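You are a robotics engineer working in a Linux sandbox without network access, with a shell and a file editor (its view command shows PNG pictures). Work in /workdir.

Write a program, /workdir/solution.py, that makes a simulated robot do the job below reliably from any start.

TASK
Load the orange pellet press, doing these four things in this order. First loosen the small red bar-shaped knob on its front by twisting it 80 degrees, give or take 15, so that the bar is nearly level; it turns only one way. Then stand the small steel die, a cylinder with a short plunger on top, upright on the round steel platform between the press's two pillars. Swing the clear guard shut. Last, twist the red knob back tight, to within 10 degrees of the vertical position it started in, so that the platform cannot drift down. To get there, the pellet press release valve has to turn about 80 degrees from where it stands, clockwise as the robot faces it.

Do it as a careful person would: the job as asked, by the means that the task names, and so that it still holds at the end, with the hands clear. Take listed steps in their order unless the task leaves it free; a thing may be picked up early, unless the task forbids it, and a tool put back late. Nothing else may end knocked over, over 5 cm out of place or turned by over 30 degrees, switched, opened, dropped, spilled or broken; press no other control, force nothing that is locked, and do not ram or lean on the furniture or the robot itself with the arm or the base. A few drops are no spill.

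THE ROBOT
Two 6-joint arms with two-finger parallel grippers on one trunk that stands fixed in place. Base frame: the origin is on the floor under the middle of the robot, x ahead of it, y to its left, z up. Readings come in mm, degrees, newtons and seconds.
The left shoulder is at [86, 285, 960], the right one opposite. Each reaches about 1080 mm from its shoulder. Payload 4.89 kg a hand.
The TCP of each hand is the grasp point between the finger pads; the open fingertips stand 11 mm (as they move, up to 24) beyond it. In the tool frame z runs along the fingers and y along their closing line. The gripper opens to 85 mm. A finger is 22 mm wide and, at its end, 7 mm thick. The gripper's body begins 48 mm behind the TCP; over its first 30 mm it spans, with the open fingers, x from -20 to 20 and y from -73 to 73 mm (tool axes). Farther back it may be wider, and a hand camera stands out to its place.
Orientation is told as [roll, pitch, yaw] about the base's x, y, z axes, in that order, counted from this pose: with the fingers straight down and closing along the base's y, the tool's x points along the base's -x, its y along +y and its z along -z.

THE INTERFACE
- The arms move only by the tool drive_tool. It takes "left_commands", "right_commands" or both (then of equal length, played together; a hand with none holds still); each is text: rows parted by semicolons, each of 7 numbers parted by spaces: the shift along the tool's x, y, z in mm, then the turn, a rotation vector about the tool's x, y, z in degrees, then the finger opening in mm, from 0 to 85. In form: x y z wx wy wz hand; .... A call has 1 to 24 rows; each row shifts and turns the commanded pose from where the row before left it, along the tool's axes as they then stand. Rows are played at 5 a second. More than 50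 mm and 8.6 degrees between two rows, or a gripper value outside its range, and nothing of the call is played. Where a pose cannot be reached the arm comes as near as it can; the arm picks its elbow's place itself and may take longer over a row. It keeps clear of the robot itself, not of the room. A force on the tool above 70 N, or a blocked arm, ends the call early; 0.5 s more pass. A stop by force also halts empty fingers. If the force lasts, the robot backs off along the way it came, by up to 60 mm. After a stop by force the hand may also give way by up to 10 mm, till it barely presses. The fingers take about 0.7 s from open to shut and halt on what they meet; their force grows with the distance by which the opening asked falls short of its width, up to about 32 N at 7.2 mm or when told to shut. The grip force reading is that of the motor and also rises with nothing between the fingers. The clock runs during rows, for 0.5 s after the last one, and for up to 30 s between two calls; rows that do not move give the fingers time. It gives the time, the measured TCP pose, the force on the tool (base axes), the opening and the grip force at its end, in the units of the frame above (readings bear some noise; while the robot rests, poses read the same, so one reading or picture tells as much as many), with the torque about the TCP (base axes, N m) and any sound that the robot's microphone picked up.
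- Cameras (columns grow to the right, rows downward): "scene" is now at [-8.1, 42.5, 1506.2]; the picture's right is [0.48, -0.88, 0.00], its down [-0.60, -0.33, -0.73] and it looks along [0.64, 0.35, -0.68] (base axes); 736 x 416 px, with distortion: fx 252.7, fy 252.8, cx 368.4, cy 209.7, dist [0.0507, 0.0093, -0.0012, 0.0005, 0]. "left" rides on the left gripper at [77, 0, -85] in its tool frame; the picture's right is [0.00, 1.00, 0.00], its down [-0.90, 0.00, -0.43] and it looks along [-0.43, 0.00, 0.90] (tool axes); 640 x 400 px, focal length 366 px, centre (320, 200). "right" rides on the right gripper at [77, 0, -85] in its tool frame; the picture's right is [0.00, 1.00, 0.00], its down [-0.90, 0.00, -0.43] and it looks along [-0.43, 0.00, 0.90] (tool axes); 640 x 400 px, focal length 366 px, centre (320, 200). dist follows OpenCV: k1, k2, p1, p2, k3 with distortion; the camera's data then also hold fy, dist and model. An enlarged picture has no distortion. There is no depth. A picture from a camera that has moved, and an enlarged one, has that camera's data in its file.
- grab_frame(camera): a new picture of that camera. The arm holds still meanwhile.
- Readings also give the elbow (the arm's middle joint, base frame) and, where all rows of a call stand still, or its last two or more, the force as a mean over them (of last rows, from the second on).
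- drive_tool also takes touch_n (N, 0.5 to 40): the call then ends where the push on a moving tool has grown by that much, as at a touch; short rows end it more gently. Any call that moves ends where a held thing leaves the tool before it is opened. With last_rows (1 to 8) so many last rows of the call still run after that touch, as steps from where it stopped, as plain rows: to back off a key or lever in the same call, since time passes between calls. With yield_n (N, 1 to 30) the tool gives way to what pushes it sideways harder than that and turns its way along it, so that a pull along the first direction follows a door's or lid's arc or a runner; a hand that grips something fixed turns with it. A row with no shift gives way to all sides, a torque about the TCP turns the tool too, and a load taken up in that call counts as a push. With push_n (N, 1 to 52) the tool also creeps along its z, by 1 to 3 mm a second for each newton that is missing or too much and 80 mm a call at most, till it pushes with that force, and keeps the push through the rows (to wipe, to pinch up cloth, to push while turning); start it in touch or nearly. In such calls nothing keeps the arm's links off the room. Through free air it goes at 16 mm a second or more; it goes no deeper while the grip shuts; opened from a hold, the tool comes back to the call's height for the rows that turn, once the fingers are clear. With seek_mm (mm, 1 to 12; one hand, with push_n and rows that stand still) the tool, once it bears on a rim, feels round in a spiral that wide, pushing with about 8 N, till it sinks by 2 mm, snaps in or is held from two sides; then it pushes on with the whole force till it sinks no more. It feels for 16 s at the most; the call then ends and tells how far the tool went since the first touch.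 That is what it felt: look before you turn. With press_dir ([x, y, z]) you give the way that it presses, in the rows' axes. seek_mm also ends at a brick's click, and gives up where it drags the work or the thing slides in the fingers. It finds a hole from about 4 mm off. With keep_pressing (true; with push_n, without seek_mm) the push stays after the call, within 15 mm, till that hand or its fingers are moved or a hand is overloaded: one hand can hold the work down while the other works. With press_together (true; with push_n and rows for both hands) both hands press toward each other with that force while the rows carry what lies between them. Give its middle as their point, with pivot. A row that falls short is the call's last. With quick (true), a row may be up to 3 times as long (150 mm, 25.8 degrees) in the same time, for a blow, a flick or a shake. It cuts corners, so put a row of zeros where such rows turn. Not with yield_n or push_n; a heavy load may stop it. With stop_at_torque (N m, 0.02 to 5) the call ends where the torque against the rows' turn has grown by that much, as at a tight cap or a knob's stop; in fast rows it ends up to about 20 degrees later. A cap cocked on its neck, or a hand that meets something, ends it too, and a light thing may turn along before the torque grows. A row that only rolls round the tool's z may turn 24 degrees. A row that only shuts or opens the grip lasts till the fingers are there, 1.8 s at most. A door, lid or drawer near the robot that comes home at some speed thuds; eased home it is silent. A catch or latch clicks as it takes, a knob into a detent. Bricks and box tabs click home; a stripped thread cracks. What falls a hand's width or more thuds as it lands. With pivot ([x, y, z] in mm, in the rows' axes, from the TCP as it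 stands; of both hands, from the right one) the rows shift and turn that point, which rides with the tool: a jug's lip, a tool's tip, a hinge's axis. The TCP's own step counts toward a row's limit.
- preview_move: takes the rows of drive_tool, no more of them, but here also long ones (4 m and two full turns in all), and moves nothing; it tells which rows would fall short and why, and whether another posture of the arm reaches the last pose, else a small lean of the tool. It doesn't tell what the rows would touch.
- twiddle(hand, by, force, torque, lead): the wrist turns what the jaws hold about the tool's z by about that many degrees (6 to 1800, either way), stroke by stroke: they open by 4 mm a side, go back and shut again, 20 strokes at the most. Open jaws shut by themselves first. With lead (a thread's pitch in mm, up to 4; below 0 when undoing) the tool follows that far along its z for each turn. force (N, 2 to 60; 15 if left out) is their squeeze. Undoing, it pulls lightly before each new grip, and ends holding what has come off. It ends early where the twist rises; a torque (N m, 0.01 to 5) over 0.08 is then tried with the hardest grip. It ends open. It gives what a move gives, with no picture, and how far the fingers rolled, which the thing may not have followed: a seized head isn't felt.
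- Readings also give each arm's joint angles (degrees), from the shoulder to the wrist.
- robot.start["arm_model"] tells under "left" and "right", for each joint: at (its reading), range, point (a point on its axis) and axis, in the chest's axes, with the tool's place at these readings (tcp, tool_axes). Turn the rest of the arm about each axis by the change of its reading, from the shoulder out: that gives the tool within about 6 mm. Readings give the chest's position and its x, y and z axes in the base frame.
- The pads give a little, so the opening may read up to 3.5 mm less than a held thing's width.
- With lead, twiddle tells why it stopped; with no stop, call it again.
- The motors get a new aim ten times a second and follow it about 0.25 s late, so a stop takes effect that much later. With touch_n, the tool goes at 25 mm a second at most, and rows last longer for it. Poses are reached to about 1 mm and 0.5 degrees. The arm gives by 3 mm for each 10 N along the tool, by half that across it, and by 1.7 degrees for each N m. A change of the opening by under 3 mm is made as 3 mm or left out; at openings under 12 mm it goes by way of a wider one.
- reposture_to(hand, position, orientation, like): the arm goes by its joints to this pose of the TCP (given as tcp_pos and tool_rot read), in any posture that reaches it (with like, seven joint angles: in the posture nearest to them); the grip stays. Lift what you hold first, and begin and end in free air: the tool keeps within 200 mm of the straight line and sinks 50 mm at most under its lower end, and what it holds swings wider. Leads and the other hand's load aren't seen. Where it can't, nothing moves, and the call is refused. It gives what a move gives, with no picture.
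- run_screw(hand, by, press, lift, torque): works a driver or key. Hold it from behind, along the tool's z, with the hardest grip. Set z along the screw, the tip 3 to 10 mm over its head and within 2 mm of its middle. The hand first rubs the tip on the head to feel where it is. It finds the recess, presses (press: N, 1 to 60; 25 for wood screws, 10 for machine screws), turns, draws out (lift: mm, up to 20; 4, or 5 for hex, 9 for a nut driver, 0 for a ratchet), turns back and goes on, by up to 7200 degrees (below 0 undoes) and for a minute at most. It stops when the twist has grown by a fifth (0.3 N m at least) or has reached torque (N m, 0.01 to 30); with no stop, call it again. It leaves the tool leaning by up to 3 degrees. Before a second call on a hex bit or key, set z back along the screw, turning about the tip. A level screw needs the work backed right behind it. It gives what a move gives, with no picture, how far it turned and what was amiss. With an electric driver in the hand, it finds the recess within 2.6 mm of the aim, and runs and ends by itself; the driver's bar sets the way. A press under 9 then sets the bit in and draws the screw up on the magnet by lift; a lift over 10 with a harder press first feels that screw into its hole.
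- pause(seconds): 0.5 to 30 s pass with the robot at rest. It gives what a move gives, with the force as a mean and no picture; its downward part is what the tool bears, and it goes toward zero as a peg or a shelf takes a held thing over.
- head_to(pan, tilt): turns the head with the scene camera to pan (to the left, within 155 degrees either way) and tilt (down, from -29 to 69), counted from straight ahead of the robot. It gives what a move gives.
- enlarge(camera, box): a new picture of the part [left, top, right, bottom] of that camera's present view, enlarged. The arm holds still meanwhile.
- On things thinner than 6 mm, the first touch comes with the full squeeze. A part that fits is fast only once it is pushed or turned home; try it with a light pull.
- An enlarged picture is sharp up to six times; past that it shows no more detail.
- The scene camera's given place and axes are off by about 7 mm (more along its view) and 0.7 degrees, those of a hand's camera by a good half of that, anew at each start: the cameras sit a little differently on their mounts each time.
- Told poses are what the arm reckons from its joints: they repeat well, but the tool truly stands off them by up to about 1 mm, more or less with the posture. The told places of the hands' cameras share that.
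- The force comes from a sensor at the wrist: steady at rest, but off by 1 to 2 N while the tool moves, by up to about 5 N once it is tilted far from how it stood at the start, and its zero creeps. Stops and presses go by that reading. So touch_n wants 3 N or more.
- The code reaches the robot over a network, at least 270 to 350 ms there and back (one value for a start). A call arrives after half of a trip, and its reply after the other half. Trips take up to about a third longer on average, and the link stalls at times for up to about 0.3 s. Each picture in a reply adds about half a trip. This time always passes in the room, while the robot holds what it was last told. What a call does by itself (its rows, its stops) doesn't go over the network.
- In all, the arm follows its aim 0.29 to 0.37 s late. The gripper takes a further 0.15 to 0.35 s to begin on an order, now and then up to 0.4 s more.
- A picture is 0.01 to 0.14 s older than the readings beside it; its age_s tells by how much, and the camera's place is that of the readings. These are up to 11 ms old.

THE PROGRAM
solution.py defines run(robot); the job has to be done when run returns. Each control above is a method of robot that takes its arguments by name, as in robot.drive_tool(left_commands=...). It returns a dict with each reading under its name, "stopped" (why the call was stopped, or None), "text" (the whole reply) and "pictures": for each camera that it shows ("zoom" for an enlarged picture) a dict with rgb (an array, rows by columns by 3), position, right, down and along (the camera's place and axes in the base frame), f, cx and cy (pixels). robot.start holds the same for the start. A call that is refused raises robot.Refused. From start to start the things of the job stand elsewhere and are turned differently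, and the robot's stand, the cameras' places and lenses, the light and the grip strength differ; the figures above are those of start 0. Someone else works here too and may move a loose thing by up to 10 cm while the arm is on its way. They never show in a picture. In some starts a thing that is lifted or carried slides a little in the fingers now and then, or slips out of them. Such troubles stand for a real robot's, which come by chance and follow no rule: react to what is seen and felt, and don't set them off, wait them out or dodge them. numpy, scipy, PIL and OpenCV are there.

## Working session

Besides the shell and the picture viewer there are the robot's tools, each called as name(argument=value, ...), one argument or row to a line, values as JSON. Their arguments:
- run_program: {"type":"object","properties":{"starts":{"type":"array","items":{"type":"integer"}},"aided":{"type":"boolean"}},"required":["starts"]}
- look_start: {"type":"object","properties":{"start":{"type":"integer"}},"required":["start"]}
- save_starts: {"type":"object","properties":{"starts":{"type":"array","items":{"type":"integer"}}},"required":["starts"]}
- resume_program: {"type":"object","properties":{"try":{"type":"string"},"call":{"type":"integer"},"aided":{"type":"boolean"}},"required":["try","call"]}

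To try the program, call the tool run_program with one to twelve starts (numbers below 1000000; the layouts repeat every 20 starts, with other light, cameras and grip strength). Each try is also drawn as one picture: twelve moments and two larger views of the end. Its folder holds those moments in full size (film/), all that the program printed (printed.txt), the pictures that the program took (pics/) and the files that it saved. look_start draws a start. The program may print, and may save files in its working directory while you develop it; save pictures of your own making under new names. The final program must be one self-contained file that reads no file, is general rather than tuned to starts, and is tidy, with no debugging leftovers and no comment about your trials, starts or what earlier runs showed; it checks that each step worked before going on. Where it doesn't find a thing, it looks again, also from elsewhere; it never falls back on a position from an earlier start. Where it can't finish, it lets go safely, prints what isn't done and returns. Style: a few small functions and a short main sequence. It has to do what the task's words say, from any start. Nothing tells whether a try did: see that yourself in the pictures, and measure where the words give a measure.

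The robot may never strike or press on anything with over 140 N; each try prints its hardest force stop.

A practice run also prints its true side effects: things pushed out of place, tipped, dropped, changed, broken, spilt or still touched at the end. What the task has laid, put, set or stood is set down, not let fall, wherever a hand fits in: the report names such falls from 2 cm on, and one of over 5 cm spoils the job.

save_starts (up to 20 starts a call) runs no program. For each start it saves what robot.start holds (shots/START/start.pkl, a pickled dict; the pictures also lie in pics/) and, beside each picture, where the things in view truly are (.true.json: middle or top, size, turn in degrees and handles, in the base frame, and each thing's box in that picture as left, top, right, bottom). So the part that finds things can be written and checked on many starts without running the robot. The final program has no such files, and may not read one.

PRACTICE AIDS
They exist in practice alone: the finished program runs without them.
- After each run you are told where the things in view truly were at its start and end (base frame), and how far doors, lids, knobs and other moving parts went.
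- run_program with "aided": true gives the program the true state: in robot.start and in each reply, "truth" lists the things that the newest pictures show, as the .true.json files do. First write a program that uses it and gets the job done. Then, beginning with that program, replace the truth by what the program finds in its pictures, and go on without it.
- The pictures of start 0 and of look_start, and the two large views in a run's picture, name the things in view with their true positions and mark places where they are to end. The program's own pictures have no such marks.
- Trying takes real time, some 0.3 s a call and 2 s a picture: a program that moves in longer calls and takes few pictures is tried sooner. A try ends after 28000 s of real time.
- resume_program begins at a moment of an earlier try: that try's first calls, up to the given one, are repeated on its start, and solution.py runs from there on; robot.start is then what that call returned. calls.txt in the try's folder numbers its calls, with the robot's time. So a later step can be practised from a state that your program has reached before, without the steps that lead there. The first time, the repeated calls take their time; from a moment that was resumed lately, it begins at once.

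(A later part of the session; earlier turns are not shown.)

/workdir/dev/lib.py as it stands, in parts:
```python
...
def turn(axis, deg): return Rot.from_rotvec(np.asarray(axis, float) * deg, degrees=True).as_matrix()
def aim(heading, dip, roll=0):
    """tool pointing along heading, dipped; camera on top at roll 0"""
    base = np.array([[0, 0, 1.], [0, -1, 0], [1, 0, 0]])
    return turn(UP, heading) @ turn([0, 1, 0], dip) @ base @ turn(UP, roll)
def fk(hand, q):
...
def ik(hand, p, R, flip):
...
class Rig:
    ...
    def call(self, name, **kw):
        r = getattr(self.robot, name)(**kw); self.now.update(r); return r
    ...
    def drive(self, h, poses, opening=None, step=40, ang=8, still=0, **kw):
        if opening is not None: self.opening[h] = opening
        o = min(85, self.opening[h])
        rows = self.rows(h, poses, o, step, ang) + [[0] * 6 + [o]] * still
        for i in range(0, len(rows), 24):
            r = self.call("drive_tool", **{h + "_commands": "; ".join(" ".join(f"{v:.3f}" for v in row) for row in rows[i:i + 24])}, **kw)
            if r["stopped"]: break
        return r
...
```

View /tmp/a.png

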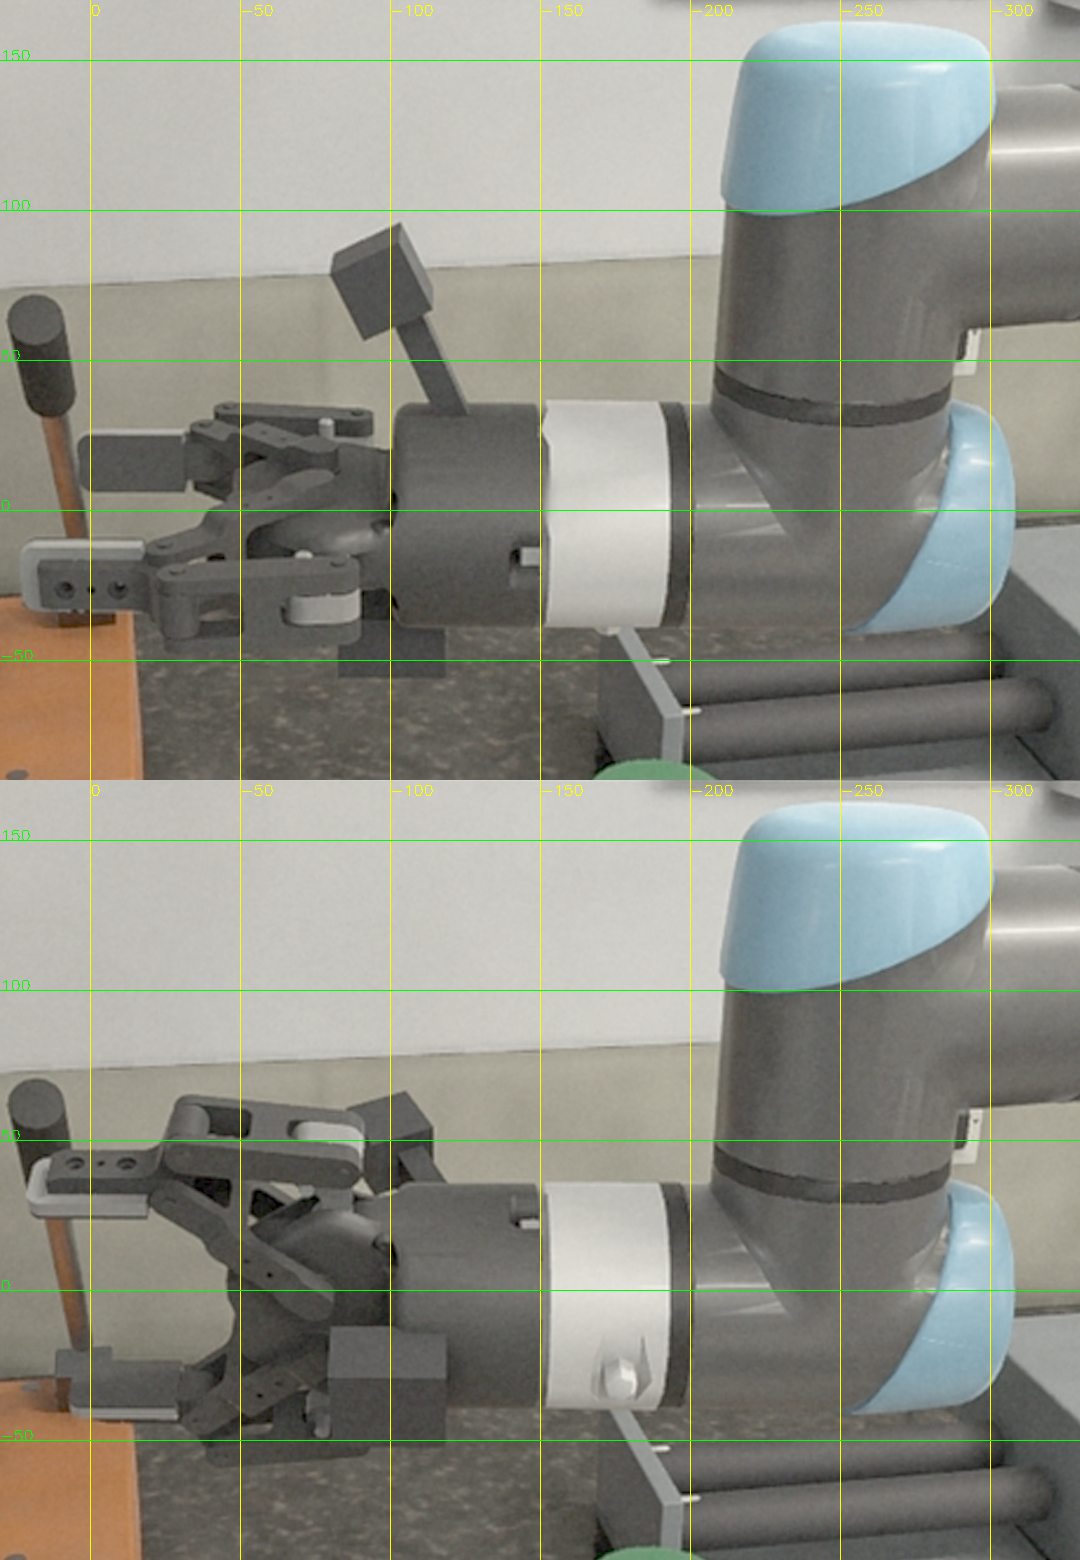

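```bash
cd /workdir/dev; cat > e3.py <<'EOF'
def run(robot):
    g = Rig(robot); log = []
    def snap(c):
        r = g.call("grab_frame", camera=c)
        log.append((c, r["pictures"][c], {k: v for k, v in g.now.items() if k not in ("pictures", "text")}))
    def joints(h, q1):
        q0 = np.array(g.now[h + "_joint angles"]); n = int(np.abs(q1 - q0).max() / 5) + 1
        r = g.drive(h, [fk(h, q0 + (q1 - q0) * t)[:2] for t in np.linspace(0, 1, n + 1)[1:]])
    def view(target, dist, az, el, roll):
        C = aim(az, el, roll); R = C @ turn([0, 1, 0], 22)
        return np.array(target) - dist * C[:, 2] - R @ [77, 0, -85], R
    REST = np.array([-10, -25, 0, 95, -30, -90, 0.])
    joints("right", REST); joints("left", REST)
    T = (820, 220, 1010)
    for a in [(T, 400, 0, 30, 0), (T, 400, 0, 30, 90), (T, 400, 0, 25, -90), (T, 380, 0, 12, 0), (T, 400, 30, 20, 0), (T, 400, 30, 35, 70), ((744, 230, 915), 240, 0, 32, 0), ((744, 190, 915), 240, 40, 32, 0), ((880, 250, 1060), 270, 0, 15, 0), ((720, 400, 1040), 330, 25, 35, 0)]:
        p, R = view(*a); q = ik("left", p, R, -1); print(a, np.round(p), np.round(q))
        g.drive("left", [(p, R)]) if log else joints("left", q)
        snap("left")
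    g.drive("left", [((480, 300, 1250), aim(0, 15))]); joints("left", REST)
    D = (966, -26, 885)
    for k, a in enumerate([(T, 430, 40, 35, 0), (T, 430, 40, 35, 80), ((880, 200, 1060), 420, 65, 20, 0), (D, 400, 10, 55, 0), (D, 200, 10, 55, 0), (D, 200, 10, 55, 80), (D, 210, 10, 45, 0)]):
        p, R = view(*a); q = ik("right", p, R, -1); print(a, np.round(p), np.round(q))
        if k == 3: g.drive("right", [((600, -120, 1200), aim(20, 15))])
        g.drive("right", [(p, R)]) if k else joints("right", q)
        snap("right")
    pickle.dump(log, open("log.pkl", "wb"))
EOF
python3 - <<'EOF'
from lib import *
np.set_printoptions(precision=0,suppress=True)
def view(target, dist, az, el, roll):
    C = aim(az, el, roll); R = C @ turn([0, 1, 0], 22)
    return np.array(target) - dist * C[:, 2] - R @ [77, 0, -85], R
T = (820, 220, 1010);D = (966, -26, 885)
for h,L in (('left',[(T, 400, 0, 30, 0), (T, 400, 0, 30, 90), (T, 400, 0, 25, -90), (T, 380, 0, 12, 0), (T, 400, 30, 20, 0), (T, 400, 30, 35, 70), ((744, 230, 915), 240, 0, 32, 0), ((744, 190, 915), 240, 40, 32, 0), ((880, 250, 1060), 270, 0, 15, 0), ((720, 400, 1040), 330, 25, 35, 0)]),('right',[(T, 430, 40, 35, 0), (T, 430, 40, 35, 80), ((880, 200, 1060), 420, 65, 20, 0), (D, 400, 10, 55, 0), (D, 200, 10, 55, 0), (D, 200, 10, 55, 80), (D, 210, 10, 45, 0)])):
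    for a in L:
        p,R=view(*a); q=ik(h,p,R,-1); print(a,p,q, None if q is None else fk(h,q)[2]['wc'])
EOF
cat lib.py e3.py > ../solution.py
```

```text
((820, 220, 1010), 400, 0, 30, 0) [ 547.  220. 1122.] [  14.   -9.    0.  118.   10. -104.    2.] [ 307.  220. 1156.]
((820, 220, 1010), 400, 0, 30, 90) [ 567.  260. 1156.] [-12.  -6.   0. 101. -29. -58. -97.] [ 373.  350. 1268.]
((820, 220, 1010), 400, 0, 25, -90) [ 555.  180. 1134.] [  31.   13.    0.   87.  -27. -139.  109.] [ 352.   90. 1228.]
((820, 220, 1010), 380, 0, 12, 0) [ 545.  220. 1028.] [  14.    2.    0.  138.   60. -104.   -2.] [307. 220. 986.]
((820, 220, 1010), 400, 30, 20, 0) [ 570.   76. 1073.] [  43.   25.    0.   93.   35. -163.   -7.] [ 361.  -45. 1064.]
((820, 220, 1010), 400, 30, 35, 70) [ 587.  129. 1167.] [  28.   11.    0.   82.  -27. -122.  -42.] [ 370.  102. 1270.]
((744, 230, 915), 240, 0, 32, 0) [611. 230. 952.] [  10.   12.    0.  125.   36. -100.    2.] [372. 230. 994.]
((744, 190, 915), 240, 40, 32, 0) [642. 104. 952.] [  37.   47.    0.   69.  -11. -164.   37.] [459. -49. 994.]
((880, 250, 1060), 270, 0, 15, 0) [ 713.  250. 1064.] [  5.  14.   0. 114.  45. -95.  -1.] [ 473.  250. 1034.]
((720, 400, 1040), 330, 25, 35, 0) [ 534.  313. 1135.] [  15.   -6.    0.  111.   -2. -128.   11.] [ 321.  214. 1190.]
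((820, 220, 1010), 430, 40, 35, 0) [ 600.   36. 1162.] [ 24.  12.   0.  87.  -4. -74.  -4.] [ 420. -116. 1217.]
((820, 220, 1010), 430, 40, 35, 80) [ 590.   78. 1189.] [  40.   27.    0.   55.  -39. -111.   79.] [ 385.   22. 1305.]
((880, 200, 1060), 420, 65, 20, 0) [ 750.  -78. 1130.] [ -1.  28.   0.  78.  22. -24.   5.] [ 648. -297. 1121.]
((966, -26, 885), 400, 10, 55, 0) [ 769.  -61. 1102.] [ 20.  36.   0.  52. -36. -98.   5.] [ 569.  -96. 1234.]
((966, -26, 885), 200, 10, 55, 0) [882. -41. 938.] [ 18.  58.   0.  36. -29. -97.   4.] [ 682.  -76. 1070.]
((966, -26, 885), 200, 10, 55, 80) [902.   2. 957.] None None
((966, -26, 885), 210, 10, 45, 0) [867. -43. 929.] [ 18.  51.   0.  56.  -6. -98.   3.] [ 648.  -82. 1024.]
```

```bash
cd /workdir/dev; sed -i 's/(T, 400, 30, 20, 0)/(T, 400, 20, 28, 0)/; s/((744, 190, 915), 240, 40, 32, 0)/((744, 190, 915), 240, 25, 38, 0)/; s/ (D, 200, 10, 55, 80),/ (D, 300, 10, 50, 70),/; s/g.drive("left", \[(p, R)\]) if log else joints("left", q)/joints("left", q)/' e3.py; cat lib.py e3.py > ../solution.py
```

```text
(no output)
```

run_program(
  starts=[0,20,40],
  aided=true,
)

```text
start 0: the program crashed; ended at 91 s after 38 calls; force stops 0; side effects: none; picture: runs/006_start0/film.png
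truly, at the start (base frame, mm): pellet press release valve middle [749.0, 190.0, 910.0], turned to 0.0 degrees (shut 0.0, open 90.0); filled pellet die middle [966.0, -26.0, 872.0], turned 93.0 degrees; pellet press ram top [900.0, 250.0, 998.0], turned -90.0 degrees; pellet press guard middle [720.0, 403.0, 1040.0], turned to 110.0 degrees (shut 0.0, open 110.0); pellet press gauge needle middle [742.0, 314.0, 909.0], turned to -0.0 degrees (shut 0.0, open 245.0); pellet press pump lever middle [814.0, 80.0, 1178.0], turned to -0.0 degrees (shut 0.0, open 32.0)
truly, at the end (base frame, mm): pellet press release valve middle [749.0, 190.0, 910.0], turned to 0.0 degrees (shut 0.0, open 90.0); filled pellet die middle [966.0, -26.0, 872.0], turned 93.0 degrees; pellet press ram top [900.0, 250.0, 998.0], turned -90.0 degrees; pellet press guard middle [720.0, 403.0, 1040.0], turned to 110.0 degrees (shut 0.0, open 110.0); die plunger middle [966.0, -26.0, 907.0], slid to 0.0 (shut 0.0, open 4.0); pellet press middle [887.0, 215.0, 1013.0], turned -90.0 degrees; pellet press pump lever middle [814.0, 80.0, 1178.0], turned to -0.0 degrees (shut 0.0, open 32.0); milling jar middle [700.0, -250.0, 910.0], turned -90.0 degrees; pellet press ram middle [900.0, 250.0, 985.0], slid to -0.0 (shut 0.0, open 16.0); pellet press gauge needle middle [742.0, 314.0, 909.0], turned to -0.0 degrees (shut 0.0, open 245.0); powder bench first top drawer middle [797.0, 246.0, 677.0], slid to 0.0 (shut 0.0, open 370.0); roller mill idler roller middle [864.0, -445.0, 905.0], turned to -0.0 degrees (shut 0.0, open 360.0); roller mill drive roller middle [936.0, -445.0, 905.0], turned to 0.0 degrees (shut 0.0, open 360.0)
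truly, parts that move: pellet press release valve turns from 0 (shut) to 90 (open) degrees: 0 at the start, 0 to 0 on the way, 0 at the end; pellet press guard turns from 0 (shut) to 110 (open) degrees: 110 at the start, 110 to 110 on the way, 110 at the end; pellet press gauge needle turns from 0 (shut) to 245 (open) degrees: -0 at the start, -0 to -0 on the way, -0 at the end; pellet press pump lever turns from 0 (shut) to 32 (open) degrees: -0 at the start, -0 to -0 on the way, -0 at the end; pellet press ram slides from 0 (shut) to 16 (open) mm: -0 at the start, -0 to -0 on the way, -0 at the end; powder bench first top drawer slides from 0 (shut) to 370 (open) mm: 0 at the start, 0 to 0 on the way, 0 at the end; die plunger slides from 0 (shut) to 4 (open) mm: 0 at the start, 0 to 0 on the way, 0 at the end; roller mill idler roller turns from 0 (shut) to 360 (open) degrees: -0 at the start, -0 to -0 on the way, -0 at the end
  180. 1134.] [  31.   13.    0.   87.  -27. -139.  109.]
((820, 220, 1010), 380, 0, 12, 0) [ 545.  220. 1028.] [  14.    2.    0.  138.   60. -104.   -2.]
((820, 220, 1010), 400, 20, 28, 0) [ 560.  125. 1112.] [  37.   13.    0.   97.   10. -147.    9.]
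((820, 220, 1010), 400, 30, 35, 70) [ 587.  129. 1167.] [  28.   11.    0.   82.  -27. -122.  -42.]
((744, 230, 915), 240, 0, 32, 0) [611. 230. 952.] [  10.   12.    0.  125.   36. -100.    2.]
((744, 190, 915), 240, 25, 38, 0) [627. 136. 965.] [  32.   31.    0.   91.    4. -144.   23.]
((880, 250, 1060), 270, 0, 15, 0) [ 713.  250. 1064.] [  5.  14.   0. 114.  45. -95.  -1.]
((720, 400, 1040), 330, 25, 35, 0) [ 534.  313. 1135.] [  15.   -6.    0.  111.   -2. -128.   11.]
((820, 220, 1010), 430, 40, 35, 0) [ 600.   36. 1162.] [ 24.  12.   0.  87.  -4. -74.  -4.]
((820, 220, 1010), 430, 40, 35, 80) [ 590.   78. 1189.] [  40.   27.    0.   55.  -39. -111.   79.]
((880, 200, 1060), 420, 65, 20, 0) [ 750.  -78. 1130.] [ -1.  28.   0.  78.  22. -24.   5.]
((966, -26, 885), 400, 10, 55, 0) [ 769.  -61. 1102.] [ 20.  36.   0.  52. -36. -98.   5.]
((966, -26, 885), 200, 10, 55, 0) [882. -41. 938.] [ 18.  58.   0.  36. -29. -97.   4.]
AttributeError: 'NoneType' object has no attribute 'rint'

The above exception was the direct cause of the following exception:

Traceback (most recent call last):
  File "solution.py", line 94, in run
    p, R = view(*a); q = ik("right", p, R, -1); print(a, np.round(p), np.round(q))
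                                                                      ~~~~~~~~^^^
TypeError: loop of ufunc does not support argument 0 of type NoneType which has no callable rint method

start 20: the program crashed; ended at 89 s after 38 calls; force stops 0; side effects: none; picture: runs/006_start20/film.png
truly, at the start (base frame, mm): pellet press release valve middle [749.0, 190.0, 910.0], turned to 0.0 degrees (shut 0.0, open 90.0); filled pellet die middle [966.0, -26.0, 872.0], turned 93.0 degrees; pellet press ram top [900.0, 250.0, 998.0], turned -90.0 degrees; pellet press guard middle [720.0, 403.0, 1040.0], turned to 110.0 degrees (shut 0.0, open 110.0); pellet press pump lever middle [814.0, 80.0, 1178.0], turned to -0.0 degrees (shut 0.0, open 32.0)
truly, at the end (base frame, mm): pellet press release valve middle [749.0, 190.0, 910.0], turned to 0.0 degrees (shut 0.0, open 90.0); filled pellet die middle [966.0, -26.0, 872.0], turned 93.0 degrees; pellet press ram top [900.0, 250.0, 998.0], turned -90.0 degrees; pellet press guard middle [720.0, 403.0, 1040.0], turned to 110.0 degrees (shut 0.0, open 110.0); die plunger middle [966.0, -26.0, 907.0], slid to 0.0 (shut 0.0, open 4.0); pellet press middle [887.0, 215.0, 1013.0], turned -90.0 degrees; pellet press pump lever middle [814.0, 80.0, 1178.0], turned to -0.0 degrees (shut 0.0, open 32.0); milling jar middle [700.0, -250.0, 910.0], turned -90.0 degrees; pellet press ram middle [900.0, 250.0, 985.0], slid to -0.0 (shut 0.0, open 16.0); pellet press gauge needle middle [742.0, 314.0, 909.0], turned to -0.0 degrees (shut 0.0, open 245.0); powder bench first top drawer middle [797.0, 246.0, 677.0], slid to 0.0 (shut 0.0, open 370.0); roller mill idler roller middle [864.0, -445.0, 905.0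], turned to -0.0 degrees (shut 0.0, open 360.0); roller mill drive roller middle [936.0, -445.0, 905.0], turned to 0.0 degrees (shut 0.0, open 360.0)
truly, parts that move: pellet press release valve turns from 0 (shut) to 90 (open) degrees: 0 at the start, 0 to 0 on the way, 0 at the end; pellet press guard turns from 0 (shut) to 110 (open) degrees: 110 at the start, 110 to 110 on the way, 110 at the end; pellet press pump lever turns from 0 (shut) to 32 (open) degrees: -0 at the start, -0 to -0 on the way, -0 at the end; pellet press gauge needle turns from 0 (shut) to 245 (open) degrees: -0 at the start, -0 to -0 on the way, -0 at the end; pellet press ram slides from 0 (shut) to 16 (open) mm: -0 at the start, -0 to -0 on the way, -0 at the end; powder bench first top drawer slides from 0 (shut) to 370 (open) mm: 0 at the start, 0 to 0 on the way, 0 at the end; die plunger slides from 0 (shut) to 4 (open) mm: 0 at the start, 0 to 0 on the way, 0 at the end; roller mill idler roller turns from 0 (shut) to 360 (open) degrees: -0 at the start, -0 to -0 on the way, -0 at the end
  180. 1134.] [  31.   13.    0.   87.  -27. -139.  109.]
((820, 220, 1010), 380, 0, 12, 0) [ 545.  220. 1028.] [  14.    2.    0.  138.   60. -104.   -2.]
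((820, 220, 1010), 400, 20, 28, 0) [ 560.  125. 1112.] [  37.   13.    0.   97.   10. -147.    9.]
((820, 220, 1010), 400, 30, 35, 70) [ 587.  129. 1167.] [  28.   11.    0.   82.  -27. -122.  -42.]
((744, 230, 915), 240, 0, 32, 0) [611. 230. 952.] [  10.   12.    0.  125.   36. -100.    2.]
((744, 190, 915), 240, 25, 38, 0) [627. 136. 965.] [  32.   31.    0.   91.    4. -144.   23.]
((880, 250, 1060), 270, 0, 15, 0) [ 713.  250. 1064.] [  5.  14.   0. 114.  45. -95.  -1.]
((720, 400, 1040), 330, 25, 35, 0) [ 534.  313. 1135.] [  15.   -6.    0.  111.   -2. -128.   11.]
((820, 220, 1010), 430, 40, 35, 0) [ 600.   36. 1162.] [ 24.  12.   0.  87.  -4. -74.  -4.]
((820, 220, 1010), 430, 40, 35, 80) [ 590.   78. 1189.] [  40.   27.    0.   55.  -39. -111.   79.]
((880, 200, 1060), 420, 65, 20, 0) [ 750.  -78. 1130.] [ -1.  28.   0.  78.  22. -24.   5.]
((966, -26, 885), 400, 10, 55, 0) [ 769.  -61. 1102.] [ 20.  36.   0.  52. -36. -98.   5.]
((966, -26, 885), 200, 10, 55, 0) [882. -41. 938.] [ 18.  58.   0.  36. -29. -97.   4.]
AttributeError: 'NoneType' object has no attribute 'rint'

The above exception was the direct cause of the following exception:

Traceback (most recent call last):
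  File "solution.py", line 94, in run
    p, R = view(*a); q = ik("right", p, R, -1); print(a, np.round(p), np.round(q))
                                                                      ~~~~~~~~^^^
TypeError: loop of ufunc does not support argument 0 of type NoneType which has no callable rint method

start 40: the program crashed; ended at 88 s after 38 calls; force stops 0; side effects: none; picture: runs/006_start40/film.png
truly, at the start (base frame, mm): pellet press release valve middle [749.0, 190.0, 910.0], turned to 0.0 degrees (shut 0.0, open 90.0); filled pellet die middle [966.0, -26.0, 872.0], turned 93.0 degrees; pellet press ram top [900.0, 250.0, 998.0], turned -90.0 degrees; pellet press guard middle [720.0, 403.0, 1040.0], turned to 110.0 degrees (shut 0.0, open 110.0); pellet press gauge needle middle [742.0, 314.0, 909.0], turned to -0.0 degrees (shut 0.0, open 245.0); pellet press pump lever middle [814.0, 80.0, 1178.0], turned to -0.0 degrees (shut 0.0, open 32.0)
truly, at the end (base frame, mm): pellet press release valve middle [749.0, 190.0, 910.0], turned to 0.0 degrees (shut 0.0, open 90.0); filled pellet die middle [966.0, -26.0, 872.0], turned 93.0 degrees; pellet press ram top [900.0, 250.0, 998.0], turned -90.0 degrees; pellet press guard middle [720.0, 403.0, 1040.0], turned to 110.0 degrees (shut 0.0, open 110.0); die plunger middle [966.0, -26.0, 907.0], slid to 0.0 (shut 0.0, open 4.0); pellet press middle [887.0, 215.0, 1013.0], turned -90.0 degrees; pellet press pump lever middle [814.0, 80.0, 1178.0], turned to -0.0 degrees (shut 0.0, open 32.0); milling jar middle [700.0, -250.0, 910.0], turned -90.0 degrees; pellet press ram middle [900.0, 250.0, 985.0], slid to -0.0 (shut 0.0, open 16.0); pellet press gauge needle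 middle [742.0, 314.0, 909.0], turned to -0.0 degrees (shut 0.0, open 245.0); powder bench first top drawer middle [797.0, 246.0, 677.0], slid to 0.0 (shut 0.0, open 370.0); roller mill idler roller middle [864.0, -445.0, 905.0], turned to -0.0 degrees (shut 0.0, open 360.0); roller mill drive roller middle [936.0, -445.0, 905.0], turned to 0.0 degrees (shut 0.0, open 360.0)
truly, parts that move: pellet press release valve turns from 0 (shut) to 90 (open) degrees: 0 at the start, 0 to 0 on the way, 0 at the end; pellet press guard turns from 0 (shut) to 110 (open) degrees: 110 at the start, 110 to 110 on the way, 110 at the end; pellet press gauge needle turns from 0 (shut) to 245 (open) degrees: -0 at the start, -0 to -0 on the way, -0 at the end; pellet press pump lever turns from 0 (shut) to 32 (open) degrees: -0 at the start, -0 to -0 on the way, -0 at the end; pellet press ram slides from 0 (shut) to 16 (open) mm: -0 at the start, -0 to -0 on the way, -0 at the end; powder bench first top drawer slides from 0 (shut) to 370 (open) mm: 0 at the start, 0 to 0 on the way, 0 at the end; die plunger slides from 0 (shut) to 4 (open) mm: 0 at the start, 0 to 0 on the way, 0 at the end; roller mill idler roller turns from 0 (shut) to 360 (open) degrees: -0 at the start, -0 to -0 on the way, -0 at the end
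  180. 1134.] [  31.   13.    0.   87.  -27. -139.  109.]
((820, 220, 1010), 380, 0, 12, 0) [ 545.  220. 1028.] [  14.    2.    0.  138.   60. -104.   -2.]
((820, 220, 1010), 400, 20, 28, 0) [ 560.  125. 1112.] [  37.   13.    0.   97.   10. -147.    9.]
((820, 220, 1010), 400, 30, 35, 70) [ 587.  129. 1167.] [  28.   11.    0.   82.  -27. -122.  -42.]
((744, 230, 915), 240, 0, 32, 0) [611. 230. 952.] [  10.   12.    0.  125.   36. -100.    2.]
((744, 190, 915), 240, 25, 38, 0) [627. 136. 965.] [  32.   31.    0.   91.    4. -144.   23.]
((880, 250, 1060), 270, 0, 15, 0) [ 713.  250. 1064.] [  5.  14.   0. 114.  45. -95.  -1.]
((720, 400, 1040), 330, 25, 35, 0) [ 534.  313. 1135.] [  15.   -6.    0.  111.   -2. -128.   11.]
((820, 220, 1010), 430, 40, 35, 0) [ 600.   36. 1162.] [ 24.  12.   0.  87.  -4. -74.  -4.]
((820, 220, 1010), 430, 40, 35, 80) [ 590.   78. 1189.] [  40.   27.    0.   55.  -39. -111.   79.]
((880, 200, 1060), 420, 65, 20, 0) [ 750.  -78. 1130.] [ -1.  28.   0.  78.  22. -24.   5.]
((966, -26, 885), 400, 10, 55, 0) [ 769.  -61. 1102.] [ 20.  36.   0.  52. -36. -98.   5.]
((966, -26, 885), 200, 10, 55, 0) [882. -41. 938.] [ 18.  58.   0.  36. -29. -97.   4.]
AttributeError: 'NoneType' object has no attribute 'rint'

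The above exception was the direct cause of the following exception:

Traceback (most recent call last):
  File "solution.py", line 94, in run
    p, R = view(*a); q = ik("right", p, R, -1); print(a, np.round(p), np.round(q))
                                                                      ~~~~~~~~^^^
TypeError: loop of ufunc does not support argument 0 of type NoneType which has no callable rint method
```

```bash
cd /workdir/dev; cat > p1_geometry.py <<'EOF'
# ---------------------------------------------------------------- poses

def shift(x=0.0, y=0.0, z=0.0):
    """Translations as 4x4 matrices; the arguments may be arrays."""
    step = np.stack(np.broadcast_arrays(x, y, z), -1)
    pose = np.tile(np.eye(4), step.shape[:-1] + (1, 1))
    pose[..., :3, 3] = step
    return pose


def spin(axis, degrees):
    """Turns about the axis X, Y or Z as 4x4 matrices; the angle may be an array."""
    angle = np.radians(degrees)
    pose = np.tile(np.eye(4), np.shape(angle) + (1, 1))
    i, j = (axis + 1) % 3, (axis + 2) % 3
    pose[..., i, i] = pose[..., j, j] = np.cos(angle)
    pose[..., j, i], pose[..., i, j] = np.sin(angle), -np.sin(angle)
    return pose


def rigid(position, rotation_vector):
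    pose = shift(*position)
    pose[:3, :3] = Rotation.from_rotvec(rotation_vector, degrees=True).as_matrix()
    return pose


def apply(pose, points):
    return points @ np.swapaxes(pose[..., :3, :3], -1, -2) + pose[..., None, :3, 3]


def unit(vectors):
    return vectors / np.linalg.norm(vectors, axis=-1, keepdims=True)


def grid(*ranges):
    """One flat array for each range, together holding every combination."""
    return [values.ravel() for values in np.meshgrid(*ranges, indexing="ij")]


EOF
cat > fitdev.py <<'EOF'
import numpy as np, cv2, json, glob, itertools, sys
from scipy.optimize import least_squares
from scipy.ndimage import map_coordinates
from scipy.spatial.transform import Rotation
from numpy.linalg import inv, norm
X,Y,Z=0,1,2
exec(open('/workdir/dev/p1_geometry.py').read())
np.set_printoptions(precision=2,suppress=True,linewidth=200)
def load(f):
    c=json.load(open(f[:-4]+'.json')); c['rgb']=cv2.imread(f)[...,::-1].copy(); return c
class Picture:
    def __init__(s,data,name):
        s.name=name; s.rgb=data['rgb']; s.f=data['f']; s.centre=np.array([data['cx'],data['cy']])-0.5
        s.pose=np.eye(4); s.pose[:3]=np.column_stack([data[k] for k in('right','down','along','position')])
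        g=cv2.GaussianBlur(np.sqrt(s.rgb.astype(np.float32)+4),(0,0),1.0)
        s.gx,s.gy=cv2.Sobel(g,-1,1,0)/8,cv2.Sobel(g,-1,0,1)/8
    def project(s,cam,pts):
        l=apply(inv(cam),pts); return s.centre+s.f*l[...,:2]/l[...,2:]
def line(a,b,n=10):
    a,b=np.array(a,float),np.array(b,float); p=a+np.linspace(.1,.9,n)[:,None]*(b-a); return np.stack([p,p+unit(b-a)])
def ring(c,r,axis=Z,arc=(0,360),n=20):
    a=np.radians(np.linspace(*arc,n,endpoint=False)+np.array([[0],[1]])); e=np.eye(3)
    return np.array(c,float)+r*(np.cos(a)[...,None]*e[(axis+1)%3]+np.sin(a)[...,None]*e[(axis+2)%3])
def sides(x,y,r,z0,z1,eye,n=8):
    s=r*unit(np.array([y-eye[1],eye[0]-x,0])); return np.concatenate([line([x,y,z0]+k*s,[x,y,z1]+k*s,n) for k in(1,-1)],1)
def box(lo,hi,rho,eye,eye0,n=10,ref=None):
    lo,hi=np.array(lo)+rho,np.array(hi)-rho; out=[]
    for axis,i,j in itertools.product(range(3),(0,1),(0,1)):
        a=np.zeros(3);b=np.zeros(3);o=np.zeros(3);p,q=(axis+1)%3,(axis+2)%3
        a[axis],b[axis]=lo[axis],hi[axis]; a[p]=b[p]=(lo,hi)[i][p]; a[q]=b[q]=(lo,hi)[j][q]; o[p]=2*i-1;o[q]=2*j-1
        fp,fq=(eye0[p]-ref[i][p])*o[p]>0,(eye0[q]-ref[j][q])*o[q]>0
        if fp!=fq:
            w=unit(np.cross(b-a,eye-a)); w*=rho*np.sign(w@o); out.append(line(a+w,b+w,n))
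    return np.concatenate(out,1)
def snap(pic,px,reach):
    t=unit(px[1]-px[0]); n=t[:,::-1]*[1,-1]; d=np.arange(-reach,reach+.1,.25)
    at=(px[0][:,None]+d[:,None]*n[:,None]).astype(np.float32)
    gx,gy=(cv2.remap(g,at[...,0],at[...,1],cv2.INTER_CUBIC) for g in(pic.gx,pic.gy))
    s=norm(gx*n[:,None,None,0]+gy*n[:,None,None,1],axis=-1)-norm(gx*t[:,None,None,0]+gy*t[:,None,None,1],axis=-1)
    k=np.argmax(s*np.exp(-.5*(d/reach)**2*.5),1); i=np.arange(len(k))
    w=np.clip(s[i,k]/.5,0,1)*(k>0)*(k<len(d)-1)
    return at[i,k],n,w
EOF
cat > fit1.py <<'EOF'
from fitdev import *
D=dict(bx0=-130,bx1=130,by0=-200,by1=130,bz0=850,bz1=970,brho=6,mx0=-50,mx1=50,my=120,mz0=1110,mz1=1160,mrho=4,ly=77,lz0=1113,lz1=1132,lz2=1157,lx=-50,
 gx=-156,gy=60,gz=912,gr=40,py=80,pr=14,fr=40,fz=998,ar=21,az=1075,kx0=-164,kx1=-148,ky=6,kz=22,krho=3,sx=-115,sy0=-125,sy1=115,sr=6,sz=971,
 dr=28,dz=895,qr=12,qz=915,dx=66,dy=-276)
K=list(D); D0=dict(D)
def outline(d,eye,eye0,parts=False):
    globals().update(d); e=D0
    o=dict(body=box((bx0,by0,bz0),(bx1,by1,bz1),brho,eye,eye0,ref=((-130,-200,850),(130,130,970))),
      beam=box((mx0,-my,mz0),(mx1,my,mz1),mrho,eye,eye0,ref=((-50,-120,1110),(50,120,1160))),
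      label=np.concatenate([line((lx,-ly,z),(lx,ly,z)) for z in(lz0,lz1,lz2)]+[line((lx,y,lz0),(lx,y,lz2),6) for y in(-ly,ly)],1),
      gauge=ring((gx,gy,gz),gr,X,n=30), pillars=np.concatenate([sides(0,k*py,pr,975,1080,eye) for k in(1,-1)],1),
      plat=np.concatenate([ring((0,0,fz),fr),sides(0,0,fr,975,995,eye,4)],1), anvil=np.concatenate([sides(0,0,ar,1076,1090,eye,4),ring((0,0,az),ar,Z,(120,240),8)],1),
      knob=box((kx0,-60-ky,910-kz),(kx1,-60+ky,910+kz),krho,eye,eye0,6,ref=((-164,-66,888),(-148,-54,932))),
      screws=np.concatenate([ring((sx,y,sz),sr,n=8) for y in(sy0,sy1)],1),
      die=np.concatenate([ring((dx,dy,dz),dr),ring((dx,dy,qz),qr,n=12),sides(dx,dy,dr,850,895,eye,5),sides(dx,dy,qr,897,914,eye,4)],1))
    return o if parts else np.concatenate(list(o.values()),1)
P=inv(shift(900,250,0)); pics=[]
for r in ['006_start0','006_start20','006_start40']:
    for f in sorted(glob.glob(f'../runs/{r}/pics/*.png')):
        if '000_' in f: continue
        p=Picture(load(f),r+f[-9:-4]); p.pose=P@p.pose; p.file=f; pics.append(p)
names=sorted({p.name for p in pics})
def cam(x,p):
    i=len(K)+6*names.index(p.name); return p.pose@rigid(x[i:i+3],x[i+3:i+6])
def px(x,p):
    c=cam(x,p); return p.project(c,outline(dict(zip(K,x)),c[:3,3],p.pose[:3,3]))
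x0=np.r_[[D[k] for k in K],np.zeros(6*len(names))]; sig=np.r_[[10]*len(K),([4]*3+[.4]*3)*len(names)]
for k in('fz','dx','dy','dz','gy','gz','bz0','by0','by1'): sig[K.index(k)]=.1
x=x0.copy()
for reach in(12,8,5,3,3):
    S=[snap(p,px(x,p),reach) for p in pics]
    f=lambda x:np.concatenate([w*((px(x,p)[0]-at)*n).sum(1) for p,(at,n,w) in zip(pics,S)]+[(x-x0)/sig*.5])
    x=least_squares(f,x,loss='cauchy',f_scale=reach/5,max_nfev=4,x_scale=sig).x
    print(reach,np.median(np.abs(f(x))))
print({k:round(float(v),1) for k,v in zip(K,x)}); print(dict(zip(names,x[len(K):].reshape(-1,6))))
out=[]
for p in [pics[i] for i in (3,6,8,12,14,22)]:
    im=cv2.resize(p.rgb,None,fx=1.25,fy=1.25,interpolation=cv2.INTER_CUBIC)
    for u in px(x,p)[0]:
        if abs(u).max()<2000: cv2.circle(im,tuple(((u+.5)*1.25*16-8).astype(int)),14,(0,255,0),-1,cv2.LINE_AA,4)
    out.append(im)
cv2.imwrite('/tmp/a.png',np.vstack([np.hstack(out[i:i+2]) for i in(0,2,4)])[...,::-1])
EOF
time python3 fit1.py
```

```text
12 1.0382899010871423
8 0.6368256231389529
5 0.49999712672522845
3 0.2500051863335633
3 0.2500051863335633
{'bx0': -129.4, 'bx1': 130.0, 'by0': -200.0, 'by1': 130.0, 'bz0': 850.0, 'bz1': 969.9, 'brho': 5.3, 'mx0': -43.4, 'mx1': 51.4, 'my': 119.9, 'mz0': 1108.0, 'mz1': 1158.7, 'mrho': 2.0, 'ly': 79.1, 'lz0': 1110.9, 'lz1': 1130.7, 'lz2': 1156.1, 'lx': -43.2, 'gx': -160.5, 'gy': 60.0, 'gz': 912.0, 'gr': 40.7, 'py': 84.9, 'pr': 14.2, 'fr': 41.1, 'fz': 998.0, 'ar': 21.4, 'az': 1073.3, 'kx0': -163.1, 'kx1': -146.9, 'ky': 5.7, 'kz': 21.5, 'krho': 2.2, 'sx': -114.1, 'sy0': -129.3, 'sy1': 114.9, 'sr': 6.9, 'sz': 969.7, 'dr': 27.3, 'dz': 895.0, 'qr': 12.5, 'qz': 918.0, 'dx': 66.0, 'dy': -276.0}
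{'006_start0_left': array([ 0.99,  1.42, -4.24, -0.01,  0.13,  0.06]), '006_start0right': array([ 1.54, -0.54,  1.04,  0.03,  0.13,  0.01]), '006_start20_left': array([-1.6 ,  3.6 , -4.9 , -0.22, -0.12,  0.03]), '006_start20right': array([-0.52,  0.88, -1.31, -0.06, -0.01, -0.04]), '006_start40_left': array([-0.19,  1.73,  2.35, -0.18, -0.03,  0.05]), '006_start40right': array([ 0.21, -2.58,  0.93,  0.2 ,  0.01, -0.04])}
real	0m50.894s
user	0m48.823s
sys	0m0.866s
```

View /tmp/a.png

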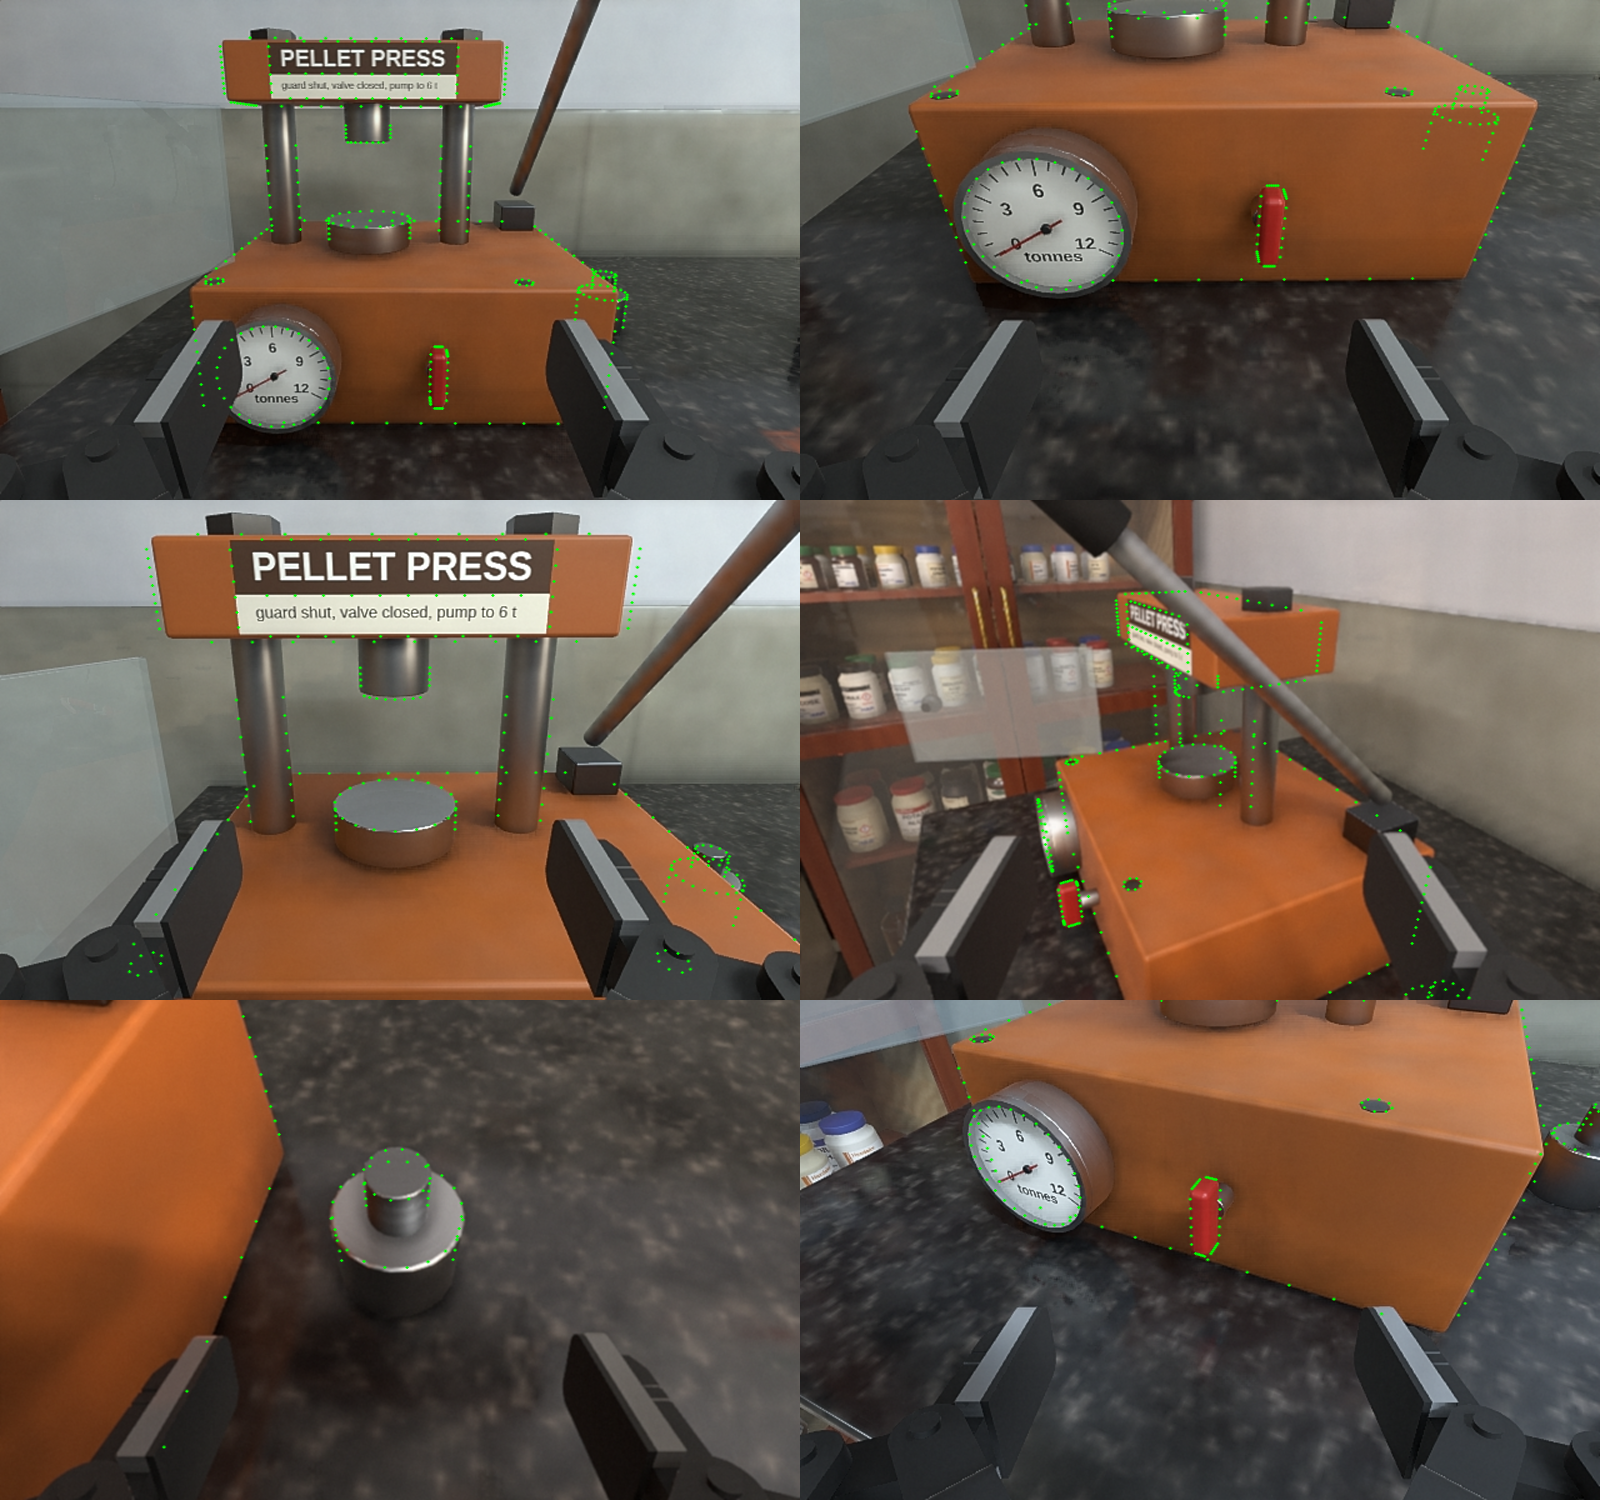

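```bash
cd /workdir/dev; python3 - <<'EOF'
s=open('fit1.py').read()
s=s.replace("mx0=-50,mx1=50","mx0=-30,mx1=70,ppx=20,ax=10").replace("lx=-50","lx=-30").replace("qz=915","qz=921").replace("py=80","py=88").replace("mz0=1110,mz1=1160","mz0=1108,mz1=1158")
s=s.replace("sides(0,k*py","sides(ppx,k*py").replace("sides(0,0,ar","sides(ax,0,ar").replace("ring((0,0,az)","ring((ax,0,az)").replace("ref=((-50,-120,1110),(50,120,1160))","ref=((-30,-120,1110),(70,120,1160))")
s=s.replace("for k in('fz','dx','dy','dz','gy','gz','bz0','by0','by1')","for k in('fz','dx','dy','dz','gy','gz','bz0')")
a=s.index("for reach in"); b=s.index("print({k:round")
s=s[:a]+'''for reach in(14,12,10,8,6,5,4,3,3,3,3):
    S=[snap(p,px(x,p),reach) for p in pics]
    A=[np.diag(.5/sig)];b=[(x-x0)/sig*.5]
    for p,(at,n,w) in zip(pics,S):
        f=lambda x:((px(x,p)[0]-at)*n).sum(1); r=f(x); J=np.zeros((len(r),len(x))); i=len(K)+6*names.index(p.name)
        for k in [*range(len(K)),*range(i,i+6)]:
            d=np.zeros(len(x));d[k]=.01; J[:,k]=(f(x+d)-r)/.01
        w=np.sqrt(w/(1+(r/(reach/3))**2)); A.append(J*w[:,None]); b.append(r*w)
    x=x-np.linalg.lstsq(np.vstack(A),np.concatenate(b))[0]
'''+s[b:]
s=s.replace("(3,6,8,12,14,22)","(8,12,14,23,27,44)")
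s=s.replace("out=[]\nfor p","import pickle;pickle.dump((K,x,names),open('fit1.pkl','wb'))\nout=[]\nfor p")
open('fit1.py','w').write(s)
EOF
time python3 fit1.py
```

```text
{'bx0': -130.6, 'bx1': 129.8, 'by0': -200.0, 'by1': 130.4, 'bz0': 850.1, 'bz1': 970.2, 'brho': 4.8, 'mx0': -40.0, 'mx1': 68.8, 'ppx': 19.2, 'ax': -1.3, 'my': 119.5, 'mz0': 1111.2, 'mz1': 1159.5, 'mrho': 1.7, 'ly': 80.0, 'lz0': 1112.2, 'lz1': 1132.1, 'lz2': 1152.1, 'lx': -40.7, 'gx': -162.7, 'gy': 60.1, 'gz': 912.2, 'gr': 41.9, 'py': 89.9, 'pr': 15.6, 'fr': 41.8, 'fz': 997.5, 'ar': 21.2, 'az': 1075.2, 'kx0': -164.8, 'kx1': -147.1, 'ky': 5.9, 'kz': 22.4, 'krho': 4.9, 'sx': -115.3, 'sy0': -129.7, 'sy1': 115.3, 'sr': 6.7, 'sz': 970.2, 'dr': 27.6, 'dz': 894.3, 'qr': 12.3, 'qz': 919.6, 'dx': 65.6, 'dy': -275.7}
{'006_start0_left': array([ 1.42,  2.25, -6.97,  0.13,  0.13,  0.19]), '006_start0right': array([ 0.25, -1.55,  1.71, -0.09,  0.28,  0.37]), '006_start20_left': array([-0.64,  4.56, -8.16, -0.15, -0.32,  0.11]), '006_start20right': array([-1.15,  2.3 , -7.52,  0.1 ,  0.1 ,  0.01]), '006_start40_left': array([ 0.65,  2.63,  0.52, -0.22, -0.18,  0.12]), '006_start40right': array([-0.39, -4.08,  4.43,  0.24,  0.1 , -0.59])}
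real	0m51.505s
user	0m50.436s
sys	0m0.391s
```

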